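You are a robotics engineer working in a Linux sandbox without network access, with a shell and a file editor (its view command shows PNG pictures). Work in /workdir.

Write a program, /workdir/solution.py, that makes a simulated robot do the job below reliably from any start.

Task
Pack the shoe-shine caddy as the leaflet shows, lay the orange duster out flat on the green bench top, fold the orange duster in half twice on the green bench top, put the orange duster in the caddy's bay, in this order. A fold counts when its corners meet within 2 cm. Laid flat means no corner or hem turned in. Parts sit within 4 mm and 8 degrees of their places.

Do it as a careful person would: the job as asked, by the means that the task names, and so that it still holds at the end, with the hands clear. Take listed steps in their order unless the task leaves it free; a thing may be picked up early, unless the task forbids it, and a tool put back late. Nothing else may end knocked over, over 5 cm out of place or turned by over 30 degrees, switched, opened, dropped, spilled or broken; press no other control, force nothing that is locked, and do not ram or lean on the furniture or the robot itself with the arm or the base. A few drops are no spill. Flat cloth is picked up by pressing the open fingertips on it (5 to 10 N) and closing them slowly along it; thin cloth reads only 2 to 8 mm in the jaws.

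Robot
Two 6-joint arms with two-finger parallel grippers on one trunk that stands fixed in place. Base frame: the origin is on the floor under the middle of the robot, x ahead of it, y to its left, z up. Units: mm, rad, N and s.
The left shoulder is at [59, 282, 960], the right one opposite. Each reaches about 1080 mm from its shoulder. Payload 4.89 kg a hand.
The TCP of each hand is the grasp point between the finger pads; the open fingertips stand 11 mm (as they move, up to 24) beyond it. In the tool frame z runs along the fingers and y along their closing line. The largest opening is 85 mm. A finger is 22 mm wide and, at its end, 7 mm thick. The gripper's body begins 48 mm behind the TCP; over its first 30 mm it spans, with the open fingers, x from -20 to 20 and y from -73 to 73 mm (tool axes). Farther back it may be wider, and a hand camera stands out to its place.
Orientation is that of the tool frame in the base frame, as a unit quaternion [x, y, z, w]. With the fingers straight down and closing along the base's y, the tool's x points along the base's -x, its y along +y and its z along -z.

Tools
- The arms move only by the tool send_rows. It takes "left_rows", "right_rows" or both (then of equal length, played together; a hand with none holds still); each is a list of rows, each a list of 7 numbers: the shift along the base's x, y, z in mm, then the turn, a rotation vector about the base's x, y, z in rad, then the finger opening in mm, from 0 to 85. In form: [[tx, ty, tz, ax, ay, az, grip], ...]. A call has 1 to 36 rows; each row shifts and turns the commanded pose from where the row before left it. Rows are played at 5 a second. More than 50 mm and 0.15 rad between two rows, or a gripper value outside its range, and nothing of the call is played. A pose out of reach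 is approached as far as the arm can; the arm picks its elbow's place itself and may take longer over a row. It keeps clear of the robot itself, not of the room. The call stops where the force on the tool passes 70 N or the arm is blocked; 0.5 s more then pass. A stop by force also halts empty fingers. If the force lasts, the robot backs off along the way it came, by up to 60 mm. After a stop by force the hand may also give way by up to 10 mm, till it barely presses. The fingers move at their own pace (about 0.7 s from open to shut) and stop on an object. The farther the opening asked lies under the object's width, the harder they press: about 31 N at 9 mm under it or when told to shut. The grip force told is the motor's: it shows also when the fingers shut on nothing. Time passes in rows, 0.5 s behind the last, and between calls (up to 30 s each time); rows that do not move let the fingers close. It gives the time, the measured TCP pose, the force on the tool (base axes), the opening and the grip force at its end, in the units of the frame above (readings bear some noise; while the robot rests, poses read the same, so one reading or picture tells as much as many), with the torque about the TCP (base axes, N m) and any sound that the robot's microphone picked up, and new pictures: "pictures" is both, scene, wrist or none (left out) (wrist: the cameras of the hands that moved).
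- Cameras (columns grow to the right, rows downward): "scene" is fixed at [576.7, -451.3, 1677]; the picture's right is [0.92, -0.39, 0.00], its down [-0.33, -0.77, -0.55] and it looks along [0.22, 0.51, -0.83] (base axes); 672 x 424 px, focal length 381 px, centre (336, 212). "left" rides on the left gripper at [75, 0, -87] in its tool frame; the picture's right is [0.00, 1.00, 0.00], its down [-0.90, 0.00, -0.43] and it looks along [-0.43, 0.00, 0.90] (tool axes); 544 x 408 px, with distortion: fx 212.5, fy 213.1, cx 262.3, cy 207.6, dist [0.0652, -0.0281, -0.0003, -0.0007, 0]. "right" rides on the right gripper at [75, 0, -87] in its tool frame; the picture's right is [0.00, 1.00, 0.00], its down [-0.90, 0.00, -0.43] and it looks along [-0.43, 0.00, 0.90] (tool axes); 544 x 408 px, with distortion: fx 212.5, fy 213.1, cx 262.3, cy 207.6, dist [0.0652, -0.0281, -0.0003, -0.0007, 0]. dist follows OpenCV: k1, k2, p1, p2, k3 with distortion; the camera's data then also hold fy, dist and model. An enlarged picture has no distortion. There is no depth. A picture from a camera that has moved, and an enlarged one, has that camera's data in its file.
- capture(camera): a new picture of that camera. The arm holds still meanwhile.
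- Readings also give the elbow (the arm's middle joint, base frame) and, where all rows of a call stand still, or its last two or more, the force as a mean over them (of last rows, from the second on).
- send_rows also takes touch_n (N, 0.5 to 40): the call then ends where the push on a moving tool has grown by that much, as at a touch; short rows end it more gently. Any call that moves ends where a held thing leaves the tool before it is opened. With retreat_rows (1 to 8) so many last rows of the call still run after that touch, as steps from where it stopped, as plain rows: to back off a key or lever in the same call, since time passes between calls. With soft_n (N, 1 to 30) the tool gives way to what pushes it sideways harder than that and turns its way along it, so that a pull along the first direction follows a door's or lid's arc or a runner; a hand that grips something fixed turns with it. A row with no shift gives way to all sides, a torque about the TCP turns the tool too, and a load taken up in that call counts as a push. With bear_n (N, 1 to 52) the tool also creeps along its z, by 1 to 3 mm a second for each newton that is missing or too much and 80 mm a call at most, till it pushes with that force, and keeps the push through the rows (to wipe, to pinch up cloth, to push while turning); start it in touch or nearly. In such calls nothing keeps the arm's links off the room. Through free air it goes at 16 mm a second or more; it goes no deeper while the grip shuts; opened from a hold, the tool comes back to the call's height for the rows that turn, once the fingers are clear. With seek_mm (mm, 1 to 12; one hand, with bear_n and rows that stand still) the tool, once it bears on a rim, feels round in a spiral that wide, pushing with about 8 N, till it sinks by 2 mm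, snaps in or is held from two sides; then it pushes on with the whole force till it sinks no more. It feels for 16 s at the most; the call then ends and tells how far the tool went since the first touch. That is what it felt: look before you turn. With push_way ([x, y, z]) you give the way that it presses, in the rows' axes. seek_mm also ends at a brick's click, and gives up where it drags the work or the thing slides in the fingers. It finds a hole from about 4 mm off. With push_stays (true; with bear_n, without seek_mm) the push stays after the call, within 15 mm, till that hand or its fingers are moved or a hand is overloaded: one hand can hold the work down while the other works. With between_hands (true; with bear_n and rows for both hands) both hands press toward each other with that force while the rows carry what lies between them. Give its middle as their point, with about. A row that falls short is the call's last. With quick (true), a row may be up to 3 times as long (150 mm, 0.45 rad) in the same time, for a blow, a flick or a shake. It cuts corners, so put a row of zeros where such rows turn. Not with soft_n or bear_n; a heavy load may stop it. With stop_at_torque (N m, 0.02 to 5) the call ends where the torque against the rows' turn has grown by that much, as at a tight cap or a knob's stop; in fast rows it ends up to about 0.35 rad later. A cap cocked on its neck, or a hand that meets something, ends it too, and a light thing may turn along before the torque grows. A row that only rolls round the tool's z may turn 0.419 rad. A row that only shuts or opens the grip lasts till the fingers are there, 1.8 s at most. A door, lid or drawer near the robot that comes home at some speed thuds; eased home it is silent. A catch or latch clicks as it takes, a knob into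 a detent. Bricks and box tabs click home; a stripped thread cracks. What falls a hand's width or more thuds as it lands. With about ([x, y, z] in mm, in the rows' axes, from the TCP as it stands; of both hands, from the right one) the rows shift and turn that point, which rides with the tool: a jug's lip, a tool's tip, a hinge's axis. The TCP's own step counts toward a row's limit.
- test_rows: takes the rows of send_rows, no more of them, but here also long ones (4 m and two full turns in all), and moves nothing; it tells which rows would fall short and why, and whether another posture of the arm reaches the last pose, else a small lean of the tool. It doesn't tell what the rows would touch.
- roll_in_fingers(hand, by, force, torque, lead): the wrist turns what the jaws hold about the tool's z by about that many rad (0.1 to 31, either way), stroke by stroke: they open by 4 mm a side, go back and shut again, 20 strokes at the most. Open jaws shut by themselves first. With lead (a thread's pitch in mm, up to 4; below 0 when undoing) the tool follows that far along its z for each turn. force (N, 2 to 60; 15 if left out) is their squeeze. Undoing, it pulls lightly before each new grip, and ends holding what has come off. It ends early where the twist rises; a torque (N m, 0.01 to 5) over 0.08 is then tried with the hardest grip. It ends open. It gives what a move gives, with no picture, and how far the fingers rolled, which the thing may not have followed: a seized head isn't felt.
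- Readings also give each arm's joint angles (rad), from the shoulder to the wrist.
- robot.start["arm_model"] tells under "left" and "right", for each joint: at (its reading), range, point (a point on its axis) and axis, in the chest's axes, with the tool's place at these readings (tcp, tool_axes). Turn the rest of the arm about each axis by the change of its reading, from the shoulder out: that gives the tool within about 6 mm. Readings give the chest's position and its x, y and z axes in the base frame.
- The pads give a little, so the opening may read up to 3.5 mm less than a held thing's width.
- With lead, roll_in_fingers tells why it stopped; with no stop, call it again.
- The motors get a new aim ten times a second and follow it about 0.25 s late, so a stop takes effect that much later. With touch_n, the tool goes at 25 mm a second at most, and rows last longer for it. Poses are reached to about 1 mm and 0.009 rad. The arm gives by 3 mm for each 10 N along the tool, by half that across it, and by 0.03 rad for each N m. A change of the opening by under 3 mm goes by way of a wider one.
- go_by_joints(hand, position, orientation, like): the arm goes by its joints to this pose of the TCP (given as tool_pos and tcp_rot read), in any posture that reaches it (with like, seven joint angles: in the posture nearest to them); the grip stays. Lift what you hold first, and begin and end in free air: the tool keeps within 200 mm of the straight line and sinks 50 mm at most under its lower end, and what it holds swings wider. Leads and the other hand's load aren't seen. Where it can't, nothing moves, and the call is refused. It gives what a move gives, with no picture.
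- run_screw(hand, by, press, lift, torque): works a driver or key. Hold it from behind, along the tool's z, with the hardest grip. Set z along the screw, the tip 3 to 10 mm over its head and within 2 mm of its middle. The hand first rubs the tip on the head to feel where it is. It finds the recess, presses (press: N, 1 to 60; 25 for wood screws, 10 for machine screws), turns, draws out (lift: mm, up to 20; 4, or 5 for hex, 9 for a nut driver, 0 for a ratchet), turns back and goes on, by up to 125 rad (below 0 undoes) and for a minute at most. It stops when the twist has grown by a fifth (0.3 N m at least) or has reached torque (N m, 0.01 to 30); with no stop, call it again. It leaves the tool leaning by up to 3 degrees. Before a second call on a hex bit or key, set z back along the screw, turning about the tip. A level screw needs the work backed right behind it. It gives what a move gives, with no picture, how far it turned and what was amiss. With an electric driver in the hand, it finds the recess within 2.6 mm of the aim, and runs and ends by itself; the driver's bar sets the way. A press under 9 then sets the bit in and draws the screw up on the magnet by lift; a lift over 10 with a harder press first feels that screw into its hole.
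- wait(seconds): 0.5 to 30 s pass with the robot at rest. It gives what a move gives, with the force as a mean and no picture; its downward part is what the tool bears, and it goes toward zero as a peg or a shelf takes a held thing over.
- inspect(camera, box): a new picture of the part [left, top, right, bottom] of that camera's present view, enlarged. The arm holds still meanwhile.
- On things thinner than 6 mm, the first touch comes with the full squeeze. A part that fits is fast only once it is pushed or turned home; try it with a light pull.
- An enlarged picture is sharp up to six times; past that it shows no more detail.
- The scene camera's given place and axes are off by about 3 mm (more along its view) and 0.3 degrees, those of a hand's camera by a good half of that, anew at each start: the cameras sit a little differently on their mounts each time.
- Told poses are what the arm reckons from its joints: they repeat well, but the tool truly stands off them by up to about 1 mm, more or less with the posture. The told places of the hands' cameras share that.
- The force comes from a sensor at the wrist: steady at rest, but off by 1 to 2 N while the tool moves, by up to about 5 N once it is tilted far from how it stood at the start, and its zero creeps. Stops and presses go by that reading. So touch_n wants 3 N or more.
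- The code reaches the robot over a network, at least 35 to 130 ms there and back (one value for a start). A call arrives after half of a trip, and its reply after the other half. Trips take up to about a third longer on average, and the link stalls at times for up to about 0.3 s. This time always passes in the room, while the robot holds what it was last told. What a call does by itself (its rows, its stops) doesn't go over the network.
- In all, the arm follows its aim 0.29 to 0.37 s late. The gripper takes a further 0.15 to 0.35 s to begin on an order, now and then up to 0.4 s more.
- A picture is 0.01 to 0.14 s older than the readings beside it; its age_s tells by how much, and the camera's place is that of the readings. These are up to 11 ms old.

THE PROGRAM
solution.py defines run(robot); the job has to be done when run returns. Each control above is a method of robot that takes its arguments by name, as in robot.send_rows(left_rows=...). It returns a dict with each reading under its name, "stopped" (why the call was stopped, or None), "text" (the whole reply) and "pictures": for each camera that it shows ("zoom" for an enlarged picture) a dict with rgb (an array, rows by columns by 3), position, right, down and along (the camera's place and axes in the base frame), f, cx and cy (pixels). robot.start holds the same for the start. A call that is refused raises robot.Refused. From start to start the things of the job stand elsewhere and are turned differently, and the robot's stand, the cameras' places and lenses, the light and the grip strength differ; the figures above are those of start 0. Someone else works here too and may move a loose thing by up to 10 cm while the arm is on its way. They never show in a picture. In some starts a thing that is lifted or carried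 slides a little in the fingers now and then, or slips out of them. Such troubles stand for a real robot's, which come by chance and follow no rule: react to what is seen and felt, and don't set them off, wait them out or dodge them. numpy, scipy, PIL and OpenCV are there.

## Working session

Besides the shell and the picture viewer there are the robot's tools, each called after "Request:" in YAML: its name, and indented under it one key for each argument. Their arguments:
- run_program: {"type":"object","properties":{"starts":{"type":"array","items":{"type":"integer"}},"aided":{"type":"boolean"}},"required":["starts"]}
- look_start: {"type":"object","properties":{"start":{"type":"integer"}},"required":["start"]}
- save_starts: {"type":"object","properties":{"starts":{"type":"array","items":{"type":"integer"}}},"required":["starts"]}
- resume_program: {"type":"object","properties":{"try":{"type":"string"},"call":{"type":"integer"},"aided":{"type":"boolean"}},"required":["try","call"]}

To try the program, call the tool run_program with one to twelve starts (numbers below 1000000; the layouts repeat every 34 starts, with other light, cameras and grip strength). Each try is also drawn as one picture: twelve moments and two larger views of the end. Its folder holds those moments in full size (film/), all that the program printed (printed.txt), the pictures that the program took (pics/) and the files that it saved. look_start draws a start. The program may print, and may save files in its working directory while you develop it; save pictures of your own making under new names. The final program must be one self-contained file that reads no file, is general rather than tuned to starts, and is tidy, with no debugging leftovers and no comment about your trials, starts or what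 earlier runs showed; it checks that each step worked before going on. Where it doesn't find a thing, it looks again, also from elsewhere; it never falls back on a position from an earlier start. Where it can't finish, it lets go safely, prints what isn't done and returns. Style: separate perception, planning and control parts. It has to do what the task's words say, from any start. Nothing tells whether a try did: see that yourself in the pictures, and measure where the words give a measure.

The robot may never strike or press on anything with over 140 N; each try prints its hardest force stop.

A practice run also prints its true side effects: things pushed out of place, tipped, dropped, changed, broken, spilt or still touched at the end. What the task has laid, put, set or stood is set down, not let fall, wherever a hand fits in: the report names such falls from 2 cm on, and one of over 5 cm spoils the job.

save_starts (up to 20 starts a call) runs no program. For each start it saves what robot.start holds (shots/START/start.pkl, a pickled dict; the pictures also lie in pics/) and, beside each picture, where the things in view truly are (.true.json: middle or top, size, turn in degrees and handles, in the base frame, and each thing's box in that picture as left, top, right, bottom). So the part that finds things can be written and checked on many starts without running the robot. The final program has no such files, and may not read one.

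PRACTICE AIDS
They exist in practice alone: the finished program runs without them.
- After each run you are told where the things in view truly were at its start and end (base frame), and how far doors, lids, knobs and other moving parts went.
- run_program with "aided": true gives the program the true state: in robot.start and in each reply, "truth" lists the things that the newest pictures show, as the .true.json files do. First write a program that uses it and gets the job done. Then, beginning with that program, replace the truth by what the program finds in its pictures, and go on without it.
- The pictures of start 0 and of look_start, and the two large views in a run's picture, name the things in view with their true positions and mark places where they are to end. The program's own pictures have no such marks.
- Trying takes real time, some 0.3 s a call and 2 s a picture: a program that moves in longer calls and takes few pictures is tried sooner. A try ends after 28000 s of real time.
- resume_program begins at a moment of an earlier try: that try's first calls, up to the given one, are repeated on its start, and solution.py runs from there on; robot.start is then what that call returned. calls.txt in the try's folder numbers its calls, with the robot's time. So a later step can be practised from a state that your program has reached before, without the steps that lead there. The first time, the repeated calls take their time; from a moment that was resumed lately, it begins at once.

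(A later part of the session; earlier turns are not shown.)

```bash
cd /workdir; cat src/c3_cloth.py; cat exp/c0.py exp/v.py exp/c1.py exp/rs.py exp/x1.py exp/dev.py
```

```text
# ======================================================================================
# Perception: the duster
# ======================================================================================

ALONG_HEM = 13.0  # from a corner to the middle of the fingers that work on it
FLAT = 10.0  # how far a hem or corner of the flat duster may seem to fall short


def orangeness(rgb):
    """Above zero on the duster, below it on the green bench; half-way at the border."""
    rgb = rgb.astype(np.float32)
    return (rgb[..., 0] - 1.1 * rgb[..., 1]) / (rgb[..., 0] + rgb[..., 1] + 20.0)


@dataclass
class Corner:
    """A sharp tip of the duster's outline. Its two sides run from it in the outline's sense."""
    tip: np.ndarray
    before: np.ndarray
    after: np.ndarray
    score: float

    @property
    def inward(self):
        return unit(self.before + self.after)


def trace_outline(mask, grid):
    """The largest outline of a mask, anticlockwise in the base frame, a point each mm."""
    contours, _ = cv2.findContours(mask.astype(np.uint8), cv2.RETR_EXTERNAL, cv2.CHAIN_APPROX_NONE)
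    if not contours:
        return None
    line = grid.place(max(contours, key=cv2.contourArea)[:, 0, ::-1])
    if len(line) < 50:
        return None
    line = ndimage.gaussian_filter1d(line, 1.0, axis=0, mode="wrap")
    if cv2.contourArea(line.astype(np.float32), True) < 0:
        line = line[::-1]
    line = np.vstack([line, line[:1]])
    run = np.r_[0, np.cumsum(np.linalg.norm(np.diff(line, axis=0), axis=1))]
    marks = np.arange(0, run[-1], 1.0)
    return np.c_[np.interp(marks, run, line[:, 0]), np.interp(marks, run, line[:, 1])]


def fit_line(points):
    """A point of the line, its way from the first point to the last, and the misfit."""
    middle = points.mean(0)
    _, spread, axes = np.linalg.svd(points - middle, full_matrices=False)
    way = axes[0] * np.sign((points[-1] - points[0]) @ axes[0])
    return middle, way, spread[1] / np.sqrt(len(points))


def cross2(a, b):
    return a[..., 0] * b[..., 1] - a[..., 1] * b[..., 0]


def find_corners(outline):
    """The outline's tips, best first: sharp, square ones with straight sides score near 1."""
    count = len(outline)
    back, forth = np.roll(outline, 9, 0) - outline, np.roll(outline, -9, 0) - outline
    bend = np.pi - np.arctan2(cross2(forth, back), np.sum(forth * back, 1)) % (2 * np.pi)
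    peaks = (bend == ndimage.maximum_filter1d(bend, 19, mode="wrap")) & (bend > 0.6)
    corners = []
    for i in np.flatnonzero(peaks):
        sides = [outline[(i + sense * np.arange(4, 46)) % count] for sense in (-1, 1)]
        (a, way_a, _), (b, way_b, _) = [fit_line(side[:16]) for side in sides]
        if cross2(way_b, way_a) < 0.25:
            continue
        tip = a + way_a * cross2(b - a, way_b) / cross2(way_a, way_b)
        (_, before, misfit_a), (_, after, misfit_b) = [fit_line(side) for side in sides]
        opening = np.arctan2(cross2(after, before), after @ before)
        blunt = max(np.linalg.norm(outline - tip, axis=1).min() - 1.0, 0.0)
        skew = (opening - np.pi / 2) / (0.3 if opening > np.pi / 2 else 0.5)
        flaws = skew ** 2 + (blunt / 1.5) ** 2 + (misfit_a ** 2 + misfit_b ** 2) / 1.2 ** 2
        corners.append(Corner(tip if blunt < 3 else outline[i], before, after, float(1 / (1 + flaws))))
    return sorted(corners, key=lambda corner: -corner.score)


@dataclass
class Flaw:
    """A hem or corner that falls short of the full square."""
    way: np.ndarray  # out of the square
    depth: float
    spots: list  # points of the square's rim, each with the depth there


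@dataclass
class Duster:
    """The duster as it shows from above."""
    outline: np.ndarray
    whole: bool = True  # whether the sight took in all of it
    shadows: callable = None  # gives how dark the thin shadows on it are, at some points

    @staticmethod
    def oblong(middle, way, length, width):
        """How it would show, neatly folded."""
        rim = Prism(length / 2, width / 2, 0, 0).rim(0)[:, :2]
        outline = np.linspace(rim, np.roll(rim, -1, 0), 100, endpoint=False).swapaxes(0, 1).reshape(-1, 2)
        return Duster(middle + outline @ turn2(angle_of(way)).T)

    @cached_property
    def share(self):
        """The part of its full area that it covers."""
        return cv2.contourArea(self.outline.astype(np.float32)) / DUSTER_SIDE ** 2

    @cached_property
    def middle(self):
        return (self.outline.min(0) + self.outline.max(0)) / 2

    @cached_property
    def corners(self):
        return find_corners(self.outline)

    @cached_property
    def yaws(self):
        """The ways out of the four sides of the smallest box round it."""
        return np.radians(cv2.minAreaRect(self.outline.astype(np.float32))[2]) + np.arange(4) * np.pi / 2

    @cached_property
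    def tips(self):
        """The outermost points toward the corners of that box, anticlockwise."""
        return self.outline[(self.outline @ heading(self.yaws + np.pi / 4)).argmax(0)]

    @property
    def sides(self):
        return np.linalg.norm(np.roll(self.tips, -1, 0) - self.tips, axis=1)

    @property
    def side_middles(self):
        return (np.roll(self.tips, -1, 0) + self.tips) / 2

    @property
    def diagonals(self):
        return np.linalg.norm(self.tips[:2] - self.tips[2:], axis=1)

    def inset(self, point):
        """How far a point lies inside its outline."""
        return cv2.pointPolygonTest(self.outline.astype(np.float32), tuple(map(float, point)), True)

    def misfit(self, length, width):
        """By how much its sides and diagonals differ from those of an oblong, at the most."""
        return max(np.abs(np.sort(self.sides) - (width, width, length, length)).max(),
                   np.abs(self.diagonals - np.hypot(length, width)).max())

    @property
    def open(self):
        """Whether it lies spread out, but for its hems and corners."""
        return self.share > 0.78 and self.sides.min() > 0.7 * DUSTER_SIDE and self.sides.max() < DUSTER_SIDE + 25

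    def reach(self, yaw, across):
        """Where the outline begins and ends along a way, on a line so far to its left."""
        local = self.outline @ turn2(yaw)
        off = np.abs(local[:, 1] - across)
        along = local[off < off.min() + 1.0, 0]
        return along.min(), along.max()

    @cached_property
    def flaws(self):
        """How far each hem and each corner may be turned in. What a width lacks is laid to both its ends."""
        flaws = []
        for yaw in self.yaws:
            across = self.outline @ left_of(heading(yaw))
            stations = np.linspace(across.min() + 18, across.max() - 18, 4)
            spans = np.array([self.reach(yaw, y) for y in stations])
            depths = DUSTER_SIDE - np.ptp(spans, axis=1)
            rim = np.c_[spans[:, 0] + DUSTER_SIDE, stations] @ turn2(yaw).T
            flaws.append(Flaw(heading(yaw), depths[1:3].max(), [spot for spot in zip(rim, depths) if spot[1] > 4]))
        for yaw in self.yaws + np.pi / 4:
            chord = (self.outline @ heading(yaw)).max() - 20
            low, high = self.reach(yaw - np.pi / 2, chord)
            depth = (high - low) / 2 - 20
            flaws.append(Flaw(heading(yaw), depth, [(turn2(yaw) @ (chord + 20 + depth, -(low + high) / 2), depth)]))
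        return flaws

    def flap_shows(self, flaw):
        """Whether something lies turned in on top there: its edge then casts a shadow."""
        aside = np.arange(-10, 11, 5)[:, None] * left_of(flaw.way)
        bands = (rim - (depth + np.arange(3, depth + 14))[:, None, None] * flaw.way + aside for rim, depth in flaw.spots)
        return any(np.median(self.shadows(band).max(0)) > 0.1 for band in bands)

    @property
    def turned_in(self):
        if not self.open:
            return np.inf
        return max(0.7 * self.misfit(DUSTER_SIDE, DUSTER_SIDE), *(flaw.depth for flaw in self.flaws))

    def lanes(self, way):
        """The ends and the middle of the side that faces a way, and the way square out of that side."""
        side = np.argmax((self.side_middles - self.middle) @ way)
        a, b = self.tips[side], self.tips[(side + 1) % 4]
        along = unit(b - a)
        return [a + ALONG_HEM * along, (a + b) / 2, b - ALONG_HEM * along], -left_of(along)

    def curl(self, rim, outward):
        """How far in from a point of the rim the shadow of a turned-back hem or fold lies; 0 if there is none."""
        depths = np.arange(6, 92)
        lane = rim - depths[:, None, None] * outward + np.arange(-6, 7, 3)[:, None] * left_of(outward)
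        shadow = np.median(ndimage.maximum_filter1d(self.shadows(lane), 5, axis=0), axis=1)
        return depths[shadow > 0.14].max(initial=2) - 2


def thin_shadows(rgb, mask):
    """How much darker than its surroundings each pixel well inside a mask is."""
    light = cv2.GaussianBlur(np.log(rgb[..., :2].sum(2, dtype=np.float32) + 10), (0, 0), 1.0)
    core = ndimage.binary_erosion(mask, iterations=4)
    return (ndimage.grey_closing(light * core, 11) - light) * core


def find_duster(sight, scene, z):
    """The duster's outline on the level plane at height z, or None."""
    hidden, wooden = sight.hidden.copy(), np.zeros_like(sight.hidden)
    for frame, piece in scene.things():
        sight.cover(wooden if piece in (BAY, *BAY_WALLS) else hidden, out_of(frame, piece.corners))
    orange = sight.likeness["orange"]
    if not (orange > 0.7).any():
        return None
    warmth = sight.tones[..., 1] + 0.35 * sight.tones[..., 0]  # the same in light and in shade
    warmer_than_wood = warmth - np.median(warmth[orange > 0.7]) + 0.1
    dye = np.where(wooden, warmer_than_wood > 0, orange + sight.likeness["brown"] + sight.likeness["red"])
    border = np.where(wooden, warmer_than_wood, orangeness(sight.rgb) - 0.03)

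    def dyed_patch(grid, iterations):
        points = grid.points(z)
        dyed = (sight.sample(dye, points) > 0.5) & sight.shows(points, hidden) & scene.on_bench(points[..., :2], -3)
        return largest_patch(ndimage.binary_opening(dyed, iterations=iterations)), points

    coarse = Grid(scene.bench - 20, scene.bench + BENCH_SIZE, 4.0)
    patch, points = dyed_patch(coarse, 1)
    if sight.sample(orange, points)[patch].sum() * coarse.step ** 2 < 2000:
        return None
    grid = Grid(points[patch].min(0)[:2] - 120, points[patch].max(0)[:2] + 120, 1.0)
    patch, points = dyed_patch(grid, 2)
    mask = ndimage.binary_dilation(patch, iterations=4) & (sight.sample(border, points) > 0)
    mask = ndimage.binary_opening(ndimage.binary_fill_holes(ndimage.binary_closing(mask, iterations=2)))
    outline = trace_outline(mask, grid)
    cut = ndimage.binary_dilation(mask, iterations=3) & ~sight.shows(points)
    shadows = partial(grid.read, thin_shadows(sight.sample(sight.rgb, points), mask))
    return None if outline is None else Duster(outline, not cut.any(), shadows)
SPY=PLACE=None; SEEN=[]; VERB=0; RNG=np.random.default_rng(START)
np.set_printoptions(precision=1,suppress=True,linewidth=200)
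def own(): return np.array(SPY.truth['orange duster']['own_corners'])
def which(p):
    d=np.linalg.norm(own()[:,:2]-p[:2],axis=1); return f'{d.argmin()}' if d.min()<22 else '-'
def ints(a): return np.round(a).astype(int).tolist()
def gaps(way):
    C=own(); pairs=min(([(0,1),(2,3)],[(0,3),(1,2)]),key=lambda ps:sum(np.linalg.norm(C[i]-C[j]) for i,j in ps))
    out=[]
    for i,j in sorted(pairs,key=lambda p:-C[p[0],1]):
        v=(C[i]-C[j])*np.sign(C[i,2]-C[j,2]+1e-3); out.append(ints([v[:2]@way,v[:2]@left_of(way),v[2]]))
    return out
def spreadof(): C=own(); return f'SPREAD {np.linalg.norm(C[:,None]-C,axis=2).max():.0f} xy {np.linalg.norm(C[:,None,:2]-C[:,:2],axis=2).max():.0f}'
def packet(way,spine):
    C=own(); P=(C-C[C[:,2].argmin()])[np.argsort(C[:,2])]; return spreadof(),ints(np.c_[P[:,:2]@way,P[:,:2]@spine,P[:,2]][1:])
def cloth_note(tag,part=None,*a):
    R=SPY; H=PLACE.hands; head=f"[{R.n}] {tag}"
    if tag=='seen':
        d=a[0]; t=R.truth['orange duster']; C=own(); SEEN.append((R.n,d.outline,t,PLACE.hands.mounts))
        if d.open: x=f"in {d.turned_in:.0f} true {ints(np.linalg.norm(C-np.roll(C,-1,0),axis=1)-270)} z {ints(C[:,2]-741)}"
        elif min(d.misfit(270,135),d.misfit(135,135))<25: x=f"{ints(np.r_[d.sides,d.diagonals])} top {t['top_z']}"
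        else: x=' '.join(f'{which(k.tip)}:{k.score:.1f}' for k in d.corners[:4])
        print(head,f"{d.share:.2f}/{t['lies_open']}",x,'' if d.whole else 'CUT')
    elif tag=='plan': cloth_note.plan=' '.join(f"{h[0]}:{which(p.edge)}" for h,p in a[0].pinches.items())
    elif tag=='pinched': print(head,cloth_note.plan,*[f"w{H.width(h)} g{H.squeeze(h):.0f}" for h,p in a[0].pinches.items()])
    elif tag in('laid','lifted'): print(head,*[f"{h[0]} w{H.width(h)}" for h in a[0].pinches])
    elif tag=='flaw': print('    wipe',f"{np.degrees(wrap(angle_of(a[0].way)-a[1].yaw)):.0f}deg",ints([d for _,d in a[0].spots]))
    elif tag=='wiped' and VERB: print(head,H.force(a[0].holder),H.force(other(a[0].holder)),H.pose(other(a[0].holder)).pos)
    elif tag=='flat': print('FLAT')
    elif tag=='fold1': print('FOLD1',*gaps(a[0]))
    elif tag=='fold2': print('FOLD2',*packet(*a))
    elif tag=='stowed':
        hd,d,F=a; (h,p),=hd.pinches.items(); w=-turn2(hd.paths[h][-1].yaw-hd.grips[h].yaw)@p.inward
        print('STOWED',*packet(w,left_of(w)),'wall',ints(BAY.side_distance(into(F.scene.caddy,np.c_[d.outline,0*d.outline[:,0]])).max()),'turn',ints(np.degrees(wrap(d.yaws[0]-yaw_of(F.scene.caddy),np.pi/2))))
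        tip=d.tips[(d.tips@w).argmax()]; inw=unit(d.tips.mean(0)-tip)
        F.place.travel(h,hd.paths[h][-1].moved(70*UP),8.); F.cloth.pat(h,[tip+x*inw for x in (45,28,12)],757); F.look(8); print('PAT',*packet(w,left_of(w)))
note=cloth_note
REC=[]; CUR={}; BUDGET=[250,1300]
def state():
    t=SPY.truth['orange duster']; return dict(n=SPY.n,C=own(),open=t['lies_open'],top=t['top_z'])
def record(kind,**k): REC.append(dict(kind=kind,after=state(),**k)); pickle.dump(REC,open('rec.pkl','wb'))
def vnote(tag,part=None,*a):
    H=PLACE.hands
    if tag=='stowedx': pass
    elif tag=='turned': CUR.update(spine=a[1],width=CUR['w'])
    elif tag=='laid': CUR['w']=H.width(next(iter(a[0].paths))); cloth_note(tag,part,*a)
    elif tag=='neaten':
        d,way,length,F=a; rims,out=d.lanes(way); curls=[int(d.curl(r,out)) for r in rims]
        if length>200: record('fold1',way=way); print('FOLD1',curls,*gaps(way))
        else: record('fold2',way=way,**CUR); print('FOLD2',curls if (rims[0]-rims[2])@CUR['spine']<0 else curls[::-1],*packet(way,CUR['spine']))
    elif tag=='stowed':
        hd,d,F,way,spine=a; (h,p),=hd.pinches.items(); T=turn2(hd.paths[h][-1].yaw-hd.grips[h].yaw); way,spine=T@way,T@spine
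        def show(d): record('stow',way=way,spine=spine,corner=STOW['corner'],width=CUR['w']); print('STOWED',*packet(way,spine),'wall',ints(BAY.side_distance(into(F.scene.caddy,np.c_[d.outline,0*d.outline[:,0]])).max()),'turn',ints(np.degrees(wrap(d.yaws[0]-yaw_of(F.scene.caddy),np.pi/2))))
        show(d)
        if d.misfit(135,135)<40:
            tip=d.tips[(d.tips@(way-spine)).argmax()]; out=unit(tip-d.tips.mean(0))
            if not STOW['corner']: rims,o=d.lanes(-way); F.cloth.stroke_out(rims[1],o,0,757); show(F.look(8))
            F.cloth.stroke_out(tip-3*out,out,0,757); show(F.look(8))
    else:
        cloth_note(tag,part,*a)
        if tag=='seen' and (SPY.n>BUDGET[0] or time.time()-SPY.t0>BUDGET[1]): raise KeyError('budget')
note=vnote
def vary():
    STOW.update(corner=START in (1,3,5,7,10,16)); TURN.update(opening=42. if START in (1,2,5,6,10,14) else 48.); print(STOW['corner'],TURN['opening'])
def cloth(place):
    try: Folder(place).finish()
    except KeyError as e: print(e)
def run(robot):
    global SPY,PLACE
    SPY=R=Spy(robot); PLACE=place=Workplace(R); vary()
    try:
        place.get_bearings(); place.calibrate('right'); place.calibrate('left'); cloth(place)
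    except Trouble as e: print('GAVE UP',e)
    finally:
        pickle.dump(SEEN,open('seen.pkl','wb')); R.save(); print('real',time.time()-R.t0)
import json
def resume(robot,name):
    global SPY,PLACE,VERB
    VERB=1; SPY=R=Spy(robot); PLACE=place=Workplace(R); sc=place.scene; T={}; note.f=1
    for c in ('scene','left','right'):
        for t in json.load(open(f'/workdir/shots/{START%34}/pics/000_{c}.true.json'))['things']: T[t['name']]=t
    b=np.array(T['green bench top']['top']); sc.bench=b[:2]-[355,695]; sc.caddy=frame_at((b[0]-135,b[1]-110,740),0)
    f=frame_at((b[0]+140,b[1]-40,740)); sc.leaflet=[(f@frame_at(turn=(0,LEAFLET_SLOPE,0)),Prism.box((0,90),(-250,250),(0,305)))]
    S=pickle.load(open(f'/workdir/runs/{name}/seen.pkl','rb')); place.hands.mounts=S[0][3]
    F=Folder(place); F.site=next(find_sites(place.arms,sc,F.expected)); return F
def heights(): return 'z',(own()[:,2]-741).astype(int),'sides',np.linalg.norm(own()-np.roll(own(),-1,0),axis=1).astype(int)
def run(robot):
    try: experiment(robot)
    except Trouble as e: print('GAVE UP',e)
    finally: pickle.dump(SEEN,open('seen.pkl','wb')); SPY.save(); print('real',time.time()-SPY.t0)
def pop():
    L=open('/workdir/tmp/queue.txt').read().split('\n'); open('/workdir/tmp/queue.txt','w').write('\n'.join(L[1:])); print('VARIANT',L[0]); return eval(L[0])
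def pic(H,h,box=(162,125,362,275)): H.sight(h,box)
def experiment(robot):
    V=pop(); STOW.update(V)
    F=resume(robot,f'067_start{START}'); N={7:109,10:124,16:178,3:185,4:189,14:162,2:198}[START]
    r=[r for r in pickle.load(open(f'/workdir/runs/067_start{START}/rec.pkl','rb')) if r['after']['n']==N][0]
    way,spine=r['way'],r['spine']; o=[x for x in pickle.load(open(f'/workdir/runs/067_start{START}/seen.pkl','rb')) if x[0]==N][0][1]
    d=Duster(o); CUR['w']=0
    hd=plan_stow(F.arms,F.scene,d,way-spine); (h,p),=hd.pinches.items(); C=F.cloth
    C.take(hd); C.carry({h:hd.paths[h][:6]},step=25); SPY.capture(camera='scene'); print('hang',ints(own()-tip_of(F.hands.pose(h))))
    C.carry({h:hd.paths[h][6:]},step=25)
    C.release([h]); F.expected=out_of(F.scene.caddy,at(BAY.middle,0))[:2]
    out=-STOW['flip']*turn2(hd.paths[h][-1].yaw-hd.grips[h].yaw)@p.inward
    for i in range(3):
        d=F.look(8); record('stow',way=out,corner=V); tip=d.tips[(d.tips@out).argmax()]; o=unit(tip-d.tips.mean(0))
        far=d.tips[(d.tips@out).argmin()]; rim=far+188*o; print('STOWED',*packet(o,left_of(o)),'curl',d.curl(tip,o),'short',ints((rim-tip)@o),'z',ints(own()[:,2].min()-753))
        if i<2: C.stroke_out(rim,o,max(d.curl(tip,o),0)+(rim-tip)@o,757)

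# ---------------- dev helpers ----------------
import time, pickle, os
START=int(os.getcwd().split("start")[-1]) if "start" in os.getcwd() else 0
class Spy:
    """wraps the robot: logs calls, keeps truth and pictures"""
    def __init__(s,robot,verbose=True):
        s._r=robot; s.start=robot.start; s.Refused=robot.Refused; s.n=0; s.t0=time.time(); s.log=[]; s.hist=[]; s.verbose=verbose
        s.truth={t['name']:t for t in robot.start.get('truth',[])}; s.last=robot.start
    def __getattr__(s,name):
        f=getattr(s._r,name)
        def call(**k):
            r=f(**k); s.n+=1
            if 'left_tool_pos' in r: s.last=r
            s.hist.append((s.n,name,k,{a:b for a,b in r.items() if a!='pictures'}))
            s.truth.update({t['name']:t for t in r.get('truth',[])})
            for c,p in (r.get('pictures') or {}).items(): s.log.append((s.n,c,p,r.get('truth')))
            known=('left_','right_','clock','chest','left joints allow','right joints allow')
            extra=[l for l in r['text'].split('\n') if not l.startswith(known) and 'of its own' not in l and l.strip()]
            extra=[l for l in extra if 'changed by as much' not in l and 'stops so far' not in l and 'hardest press' not in l]
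            if extra and s.verbose and name not in('capture','inspect'): print('      call',s.n,name,'|'.join(extra)[:75])
            return r
        return call
    def save(s): pickle.dump(s.log,open('log.pkl','wb')); pickle.dump(s.hist,open('hist.pkl','wb'))
    def show(s,tag,*hs):
        l=s.last; print(f"[{s.n} t={l['clock']} real={time.time()-s.t0:.0f}]",tag,*[f"{h[0].upper()} {l[h+'_tool_pos']} F{l[h+'_force']} w{l[h+'_gripper_width']} gf{l[h+'_gripper_force']}" for h in hs])
    def duster(s,quiet=False):
        d=s.truth.get('orange duster')
        if d and not quiet:
            C=np.array(d['own_corners']); print('     duster own',C.astype(int).tolist(),'sides',np.linalg.norm(C-np.roll(C,-1,0),axis=1).astype(int).tolist(),'top',d['top_z'],'open',d['lies_open'])
        return d
_logf=open('dev.txt','a',buffering=1)
import builtins
def print(*a,**k): builtins.print(*a,**k,file=_logf)
```

```bash
cd /workdir; cat src/g_control.py src/h_work.py src/i_pack.py
```

```text
# ======================================================================================
# Control
# ======================================================================================

class Trouble(Exception):
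    """A step that did not go as planned."""


class NoWay(Trouble):
    """A move that was not begun, as nothing clear leads there."""


class Hands:
    """Moves the two hands along straight lines between poses and keeps their readings."""

    ROWS_A_CALL = 36

    def __init__(self, robot):
        self.robot = robot
        self.reading = robot.start
        self.arms = {hand: Arm(robot.start, hand) for hand in HANDS}
        self.mounts = {}
        self.opening = {hand: 0.0 if self.squeeze(hand) > 5 else min(self.width(hand), 85.0)
                        for hand in HANDS}

    def pose(self, hand):
        return self.arms[hand].pose_from(self.reading, hand)

    def width(self, hand):
        return self.reading[hand + "_gripper_width"]

    def squeeze(self, hand):
        return self.reading[hand + "_gripper_force"]

    def force(self, hand):
        return np.array(self.reading.get(hand + "_mean force", self.reading[hand + "_force"]))

    def send(self, rows, **options):
        """Play rows given by hand; tells why the robot stopped, or None."""
        count = len(next(iter(rows.values())))
        for first in range(0, count, self.ROWS_A_CALL):
            part = {hand + "_rows": np.round(some[first:first + self.ROWS_A_CALL], 4).tolist()
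                    for hand, some in rows.items()}
            self.reading = self.robot.send_rows(**part, **options)
            for hand in rows:
                self.opening[hand] = part[hand + "_rows"][-1][6]
            if self.reading["stopped"]:
                return self.reading["stopped"]
        return None

    def rows_along(self, paths, opening, step, rest):
        """Rows that take each hand through its poses, all hands in step."""
        poses = {hand: [self.pose(hand)] for hand in paths}
        for goals in zip(*paths.values()):
            legs = {hand: (poses[hand][-1], goal) for hand, goal in zip(paths, goals)}
            count = max(max(np.linalg.norm(b.pos - a.pos) / step, a.turn_to(b) / 0.14)
                        for a, b in legs.values())
            count = max(1, int(np.ceil(count)))
            for hand, (a, b) in legs.items():
                poses[hand] += [a.toward(b, (i + 1) / count) for i in range(count)]
        rows = {}
        for hand, line in poses.items():
            grip = opening.get(hand, self.opening[hand])
            line = line + [line[-1]] * rest
            rows[hand] = np.array([[*(b.pos - a.pos), *Rotation.from_matrix(b.rot @ a.rot.T).as_rotvec(), grip]
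                                   for a, b in zip(line, line[1:])])
        return rows

    def move(self, paths, opening=None, step=48.0, rest=0, **options):
        """Go through the poses given by hand; tells why the robot stopped, or None."""
        return self.send(self.rows_along(paths, opening or {}, step, rest), **options)

    def work_jaws(self, openings, **options):
        """Go through the openings given by hand, standing still."""
        return self.send({hand: np.array([[0, 0, 0, 0, 0, 0, w] for w in widths], float)
                          for hand, widths in openings.items()}, **options)

    def sight(self, hand, box=None):
        """What a hand's camera shows, all of it or a box enlarged."""
        if box is None:
            picture = self.robot.capture(camera=hand)["pictures"][hand]
        else:
            picture = self.robot.inspect(camera=hand, box=[int(v) for v in box])["pictures"]["zoom"]
        sight = Sight(picture, self.mounts.get(hand, np.eye(4)))
        for piece in finger_pieces(self.width(hand)):
            sight.cover(sight.hidden, out_of(self.pose(hand).frame, piece.corners))
        return sight

    def close_up(self, hand, points):
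        """An enlarged sight that takes in these points."""
        lens = self.robot.start["pictures"][hand]
        start = self.arms[hand].pose_from(self.robot.start, hand)
        view = View(lens)
        pixels = view.project(out_of(start.frame, into(self.pose(hand).frame, points)))
        low, high = np.clip([pixels.min(0), pixels.max(0)], 0, view.size)
        size = view.size * np.clip(((high - low) / view.size).max(), 0.2, 1.0)
        corner = np.clip((low + high - size) / 2, 0, view.size - size)
        return self.sight(hand, [*corner, *(corner + size)])


class Workplace:
    """Leads the hands round the things on the bench and keeps the scene up to date."""

    FREE_OF_FINGERS = (100, 0, 425, 243)

    def __init__(self, robot):
        self.hands = Hands(robot)
        self.arms = self.hands.arms
        self.scene = Scene([Part(kind, colour) for kind in LEAFLET_ORDER for colour in kind.colours])

    def obstacles(self, hand, but=None):
        """What a hand has to keep clear of once the other one is parked."""
        return obstacles_for(self.arms, self.scene, hand, but)

    def follow(self, paths, **options):
        """Go through poses in free air."""
        stop = self.hands.move(paths, **options)
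        if stop or any(np.linalg.norm(self.hands.pose(hand).pos - way[-1].pos) > 14 for hand, way in paths.items()):
            raise Trouble(stop or "a hand fell short of its goal")

    def lead(self, hand, goal, opening):
        """Take an empty hand to a pose, round the other one as it stands."""
        arm, start = self.arms[hand], self.hands.pose(hand)
        if np.linalg.norm(start.pos - goal.pos) < 3 and start.turn_to(goal) < 0.03:
            return
        obstacles = obstacles_for(self.arms, self.scene, hand, other_at=self.hands.pose(other(hand)))
        way = plan_way(arm, start, goal, max(opening, self.hands.width(hand)), obstacles)
        if way is None:
            raise NoWay(f"no clear way for the {hand} hand")
        self.follow({hand: way}, opening={hand: opening}, rest=1)

    def park(self, hand):
        self.lead(hand, parked_pose(self.arms[hand], self.scene), 85.0)

    def travel(self, hand, goal, opening=85.0):
        """Take an empty hand to a pose, the other one out of its way."""
        self.park(other(hand))
        self.lead(hand, goal, opening)

    def bring(self, goals, opening):
        """Take one empty hand or both to their poses."""
        starts = {hand: self.hands.pose(hand) for hand in goals}
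        if all(np.linalg.norm((starts[hand].pos - goal.pos)[:2]) < 110 for hand, goal in goals.items()) and len(goals) > 1:
            paths = {hand: [starts[hand].toward(goal, share) for share in (0.25, 0.5, 0.75, 1)] for hand, goal in goals.items()}
            if paths_are_clear(self.arms, self.scene, paths, 85):
                self.follow({hand: [goal] for hand, goal in goals.items()}, opening=dict.fromkeys(goals, opening))
                return
        first, *second = sorted(goals, key=lambda hand: np.linalg.norm(self.hands.pose(hand).pos - goals[hand].pos))
        self.travel(first, goals[first], opening)
        for hand in second:
            self.lead(hand, goals[hand], opening)

    def rise(self, hand, by):
        """Draw a hand straight up, and toward its shoulder where it could not reach otherwise."""
        arm, pose = self.arms[hand], self.hands.pose(hand)
        inward = at(unit((arm.base - pose.pos)[:2]), 0)
        ways = [[pose.moved(30 * UP), pose.moved(by * UP + back * inward)] for back in (0, 15, -15, 40)]
        self.hands.move({hand: next((way for way in ways if arm.reaches(way[-1])), ways[0][:1])}, step=25)

    def go_to_look(self, hand, target, distance, turn=0.0):
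        """Bring a hand's camera over a point; tells whether the arm can do that."""
        poses = look_poses(self.arms[hand], at(target, BENCH_Z), distance, self.obstacles(hand), turn)
        for pose in itertools.islice(poses, 0, 7, 3):
            try:
                self.travel(hand, pose)
                return True
            except NoWay:
                continue
        return False

    def look(self, hand, target, distance, turn=0.0):
        """Sights from over a point: one, or none where the arm can't get there."""
        return [self.hands.sight(hand, self.FREE_OF_FINGERS)] if self.go_to_look(hand, target, distance, turn) else []

    def nearer_hand(self, xy):
        return min(HANDS, key=lambda hand: np.linalg.norm(self.arms[hand].base[:2] - xy[:2]) + 120 * (hand == "left"))

    def get_bearings(self):
        """Find the caddy, the bench and the leaflet from high above."""
        scene, sights, best = self.scene, [], 0.65
        for target in ((540, -80), (720, -120), (450, -130), (600, 100), (850, 0)):
            if best < 0.8 and self.go_to_look("right", target, 560, turn=-0.4):
                sights.append(self.hands.sight("right"))
                caddy, found = find_caddy(sights[-1]) or (None, 0.0)
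                if found > best:
                    scene.caddy, best = caddy, found
        if scene.caddy is None:
            raise Trouble("the caddy is not to be seen")
        for spot in ((170, 0, 0), (-100, -330, 0)):
            scene.bench = find_bench(sights)
            if self.go_to_look("right", out_of(scene.caddy, spot), 520, turn=-0.3):
                sights.append(self.hands.sight("right"))
        scene.bench = find_bench(sights)
        scene.leaflet = min(filter(None, (find_leaflet(sight, scene) for sight in sights)),
                            key=lambda pieces: pieces[0][1].half_width, default=[])

    def calibrate(self, hand):
        """Learn how a hand's camera sits by looking at the caddy from several sides."""
        if hand in self.hands.mounts:
            return
        target = out_of(self.scene.caddy, (60, 0, 0))
        for _ in range(2):
            sights = [sight for distance, turn in ((260, -1.9), (400, 0.0), (260, 1.4))
                      for sight in self.look(hand, target, distance, turn)]
            mount, caddy, found = fit_mount(sights, self.scene.caddy)
            if len(sights) > 1 and found > 0.6:
                self.hands.mounts[hand], self.scene.caddy = mount, caddy
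                return
            self.refind_caddy(hand)
        raise Trouble(f"the {hand} camera can't make out the caddy")

    def refind_caddy(self, hand):
        for distance, turn in ((480, 0.0), (560, 0.8)):
            if self.go_to_look(hand, out_of(self.scene.caddy, (-60, 0, 0)), distance, turn):
                caddy, found = find_caddy(self.hands.sight(hand)) or (None, 0.0)
                if found > 0.65:
                    self.scene.caddy = caddy
                    return
        raise Trouble("the caddy is lost from sight")

    def check_parts(self, sight):
        """Forget the places of loose parts that the sight shows not to be there."""
        for part in self.scene.loose:
            shown = None if part.frame is None else top_shown(sight, part.kind, part.frame)
            if shown is not None and shown < 0.75:
                part.frame = None

    def survey(self):
        """Search the bench for the loose parts whose place is not known, beside the caddy first."""
        scene, sights = self.scene, []
        rounds = [[(-110, -260), (-110, -430), (70, -430), (220, -370), (90, -240)],
                  [(0, -330), (-100, 0), (120, 0), (300, -250), (-100, 260), (150, 260)]]
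        for spots in rounds:
            for spot in spots:
                target = out_of(scene.caddy, at(spot, 0))
                hand = "right" if spot[1] <= 0 else "left"
                self.calibrate(hand)
                sights += self.look(hand, target, 400)
            for sight in sights:
                self.check_parts(sight)
            find_parts(sights, scene)
            if not scene.missing:
                return


# ======================================================================================
# The job: packing the caddy
# ======================================================================================

class Packer:
    """Seats the parts in the leaflet's order."""

    TRIES = 7

    def __init__(self, place):
        self.place, self.hands, self.scene = place, place.hands, place.scene
        self.sought = set()  # parts that the last search did not find

    def pack(self):
        place, scene = self.place, self.scene
        read_dots(place.look("right", out_of(scene.caddy, (100, 0, 0)), 330), scene)
        for kind in LEAFLET_ORDER:
            while parts := [part for part in scene.loose if part.kind is kind]:
                self.pack_part(choose_next(place.arms, scene, parts))

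    def pack_part(self, part):
        for _ in range(self.TRIES):
            try:
                self.make_trip(part)
            except Trouble as trouble:
                print(f"{part.name}: {trouble}; looking again")
                self.let_go()
            if part.packed:
                return
        raise Trouble(f"the {part.name} is not in its place")

    def let_go(self):
        for hand in HANDS:
            if self.hands.pose(hand).pos[2] < BENCH_Z + 140:
                self.place.rise(hand, 90)

    def locate(self, part):
        """Make sure where the part and its neighbours stand."""
        if part.frame is not None:
            hand = self.place.nearer_hand(part.frame[:2, 3])
            self.place.calibrate(hand)
            for sight in self.place.look(hand, part.frame[:2, 3], 340):
                self.place.check_parts(sight)
        if part.frame is None or not self.scene.missing <= self.sought:
            note("survey", part, [one.name for one in self.scene.loose if one.frame is None])
            self.place.survey()
            self.sought = self.scene.missing
            note("surveyed", part)
        if part.frame is None:
            raise Trouble("not to be seen")

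    def make_trip(self, part):
        self.locate(part)
        trip = TransferPlanner(self.place.arms, self.scene, part).plan()
        if trip is None:
            raise Trouble("no way to move it")
        self.place.calibrate(trip.pick.grasp.hand)
        origin = self.take(part, trip.pick)
        try:
            self.carry(part, trip.put)
            if trip.seats:
                self.seat(part, trip.put)
            else:
                self.set_down(part, trip.put)
                part.relayed = True
        except Trouble as trouble:
            note("trouble", part, trouble)
            if self.holds(origin.grasp):
                self.carry(part, origin)
                self.set_down(part, origin)
                self.place.refind_caddy(origin.grasp.hand)
            raise

    def holds(self, grasp):
        hand = grasp.hand
        return self.hands.opening[hand] == 0 and -4.5 < self.hands.width(hand) - grasp.width < 2.5

    def take(self, part, stand):
        """Close the jaws on a part; gives the stand as it truly was."""
        hands, hand, kind = self.hands, stand.grasp.hand, part.kind
        self.place.travel(hand, hover(self.place.arms[hand], stand.pose), stand.opening)
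        sight = hands.close_up(hand, out_of(part.frame, kind.foot.corners * 1.3))
        frame, found = fit_part([sight], kind, part.frame)
        note("pick", part, frame, found, stand)
        part.frame = None
        if (top_shown(sight, kind, frame) or 0) < 0.8 or found < 0.5:
            raise Trouble("it is not where it was")
        stand = stand.carried_to(frame)
        self.place.follow({hand: [stand.pose.at_height(hands.pose(hand).pos[2] - 10)]})
        if hands.move({hand: [stand.pose]}, step=8, touch_n=6) and hands.move({hand: [stand.pose]}, step=4, touch_n=4):
            raise Trouble("the fingers met something on the way down")
        self.settle(hand, stand.pose)
        hands.work_jaws({hand: [0, 0]})
        note("gripped", part, hand)
        if not self.holds(stand.grasp):
            hands.work_jaws({hand: [stand.opening] * 2})
            raise Trouble("the jaws did not close on it")
        return stand

    def settle(self, hand, pose):
        for _ in range(2):
            if np.linalg.norm(self.hands.pose(hand).pos - pose.pos) > 0.6:
                self.hands.move({hand: [pose]}, rest=1)

    def carry(self, part, stand):
        """Lift the held part and bring it over a stand."""
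        grasp, hand = stand.grasp, stand.grasp.hand
        arm, start = self.place.arms[hand], self.hands.pose(hand)
        if start.pos[2] < stand.pose.pos[2] + 25:
            start = hover(arm, start) or start.moved(30 * UP)
        way = plan_carry(arm, start, hover(arm, stand.pose), grasp.width,
                         self.place.obstacles(hand, but=part), load_points(grasp.hold, part.kind))
        if way is None:
            raise Trouble("no clear way to carry it")
        self.place.follow({hand: [start, *way]}, step=30, rest=1)
        if not self.holds(grasp):
            raise Trouble("it slipped out of the fingers")

    def aim(self, part, stand):
        """The pose that brings the part's foot, as the part now sits in the jaws, to a stand."""
        hands, grasp, hand = self.hands, stand.grasp, stand.grasp.hand
        pose = hands.pose(hand)
        sight = hands.close_up(hand, out_of(pose.frame @ grasp.hold, part.kind.foot.corners * 1.3))
        hold, found = fit_held(sight, part.kind, pose, grasp.hold)
        note("held", part, hold, found, stand)
        return stand.pose.moved(stand.pose.rot @ (grasp.hold - hold)[:3, 3] * (found > 0.5))

    def set_down(self, part, stand):
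        hand = stand.grasp.hand
        goal = self.aim(part, stand)
        self.hands.move({hand: [goal.moved(14 * UP)]}, step=20)
        self.hands.move({hand: [goal.moved(-4 * UP)]}, step=3, touch_n=4)
        self.release(stand)
        part.frame = stand.frame

    def release(self, stand):
        hand = stand.grasp.hand
        self.hands.work_jaws({hand: [stand.opening] * 2})
        self.place.rise(hand, 70)

    def sight_holes(self, part, grasp):
        """Make sure where the caddy stands, looking past the held part."""
        hands, scene = self.hands, self.scene
        sight = hands.sight(grasp.hand, (62, 0, 462, 300))
        sight.cover(sight.hidden, out_of(hands.pose(grasp.hand).frame @ grasp.hold, part.kind.foot.corners * 1.1))
        for packed in (one for one in scene.parts if one.packed):
            sight.cover(sight.hidden, out_of(scene.seat(packed), packed.kind.foot.corners))
        caddy, found = fit_caddy([sight], scene.caddy)
        note("caddy", part, caddy, found)
        if found < 0.5:
            raise Trouble("the caddy is not where it was")
        scene.caddy = caddy

    def seat(self, part, stand):
        hand = stand.grasp.hand
        for _ in range(3):
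            self.sight_holes(part, stand.grasp)
            stand = stand.carried_to(self.scene.seat(part))
            if self.insert(part, stand, self.aim(part, stand)):
                self.release(stand)
                part.packed = True
                note("left", part, hand)
                return
            self.carry(part, stand)
        raise Trouble("it does not go into its hole")

    def insert(self, part, stand, goal):
        """Lower the held part into its hole, feeling for it if need be; tells whether it is in."""
        hands, hand = self.hands, stand.grasp.hand
        press = dict(push_way=DOWN, bear_n=5)

        def high():
            if not self.holds(stand.grasp):
                raise Trouble("it slipped out of the fingers")
            return hands.pose(hand).pos[2] - goal.pos[2] > 2.5

        above = goal.moved((CADDY_TOP - CADDY_FLOOR + 5) * UP)
        self.place.follow({hand: [above.at_height(hands.pose(hand).pos[2]), above]}, step=20, rest=1)
        self.settle(hand, above)
        stop = hands.move({hand: [goal.moved(-2 * UP * (not stand.tip))]}, step=2, touch_n=6)
        note("down", part, hand, goal, stop)
        if high():
            hands.work_jaws({hand: [0, 0, 0]}, seek_mm=4, **press)
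            note("seek", part, hand, goal, None)
        if high() and not part.kind.round:
            for shift in (2.5, -5.0):
                if high():
                    hands.move({hand: [hands.pose(hand).moved(shift * stand.frame[:3, 0])]}, step=1, rest=2, **press)
                    note("slide", part, hand, goal, None)
        return not high()
```

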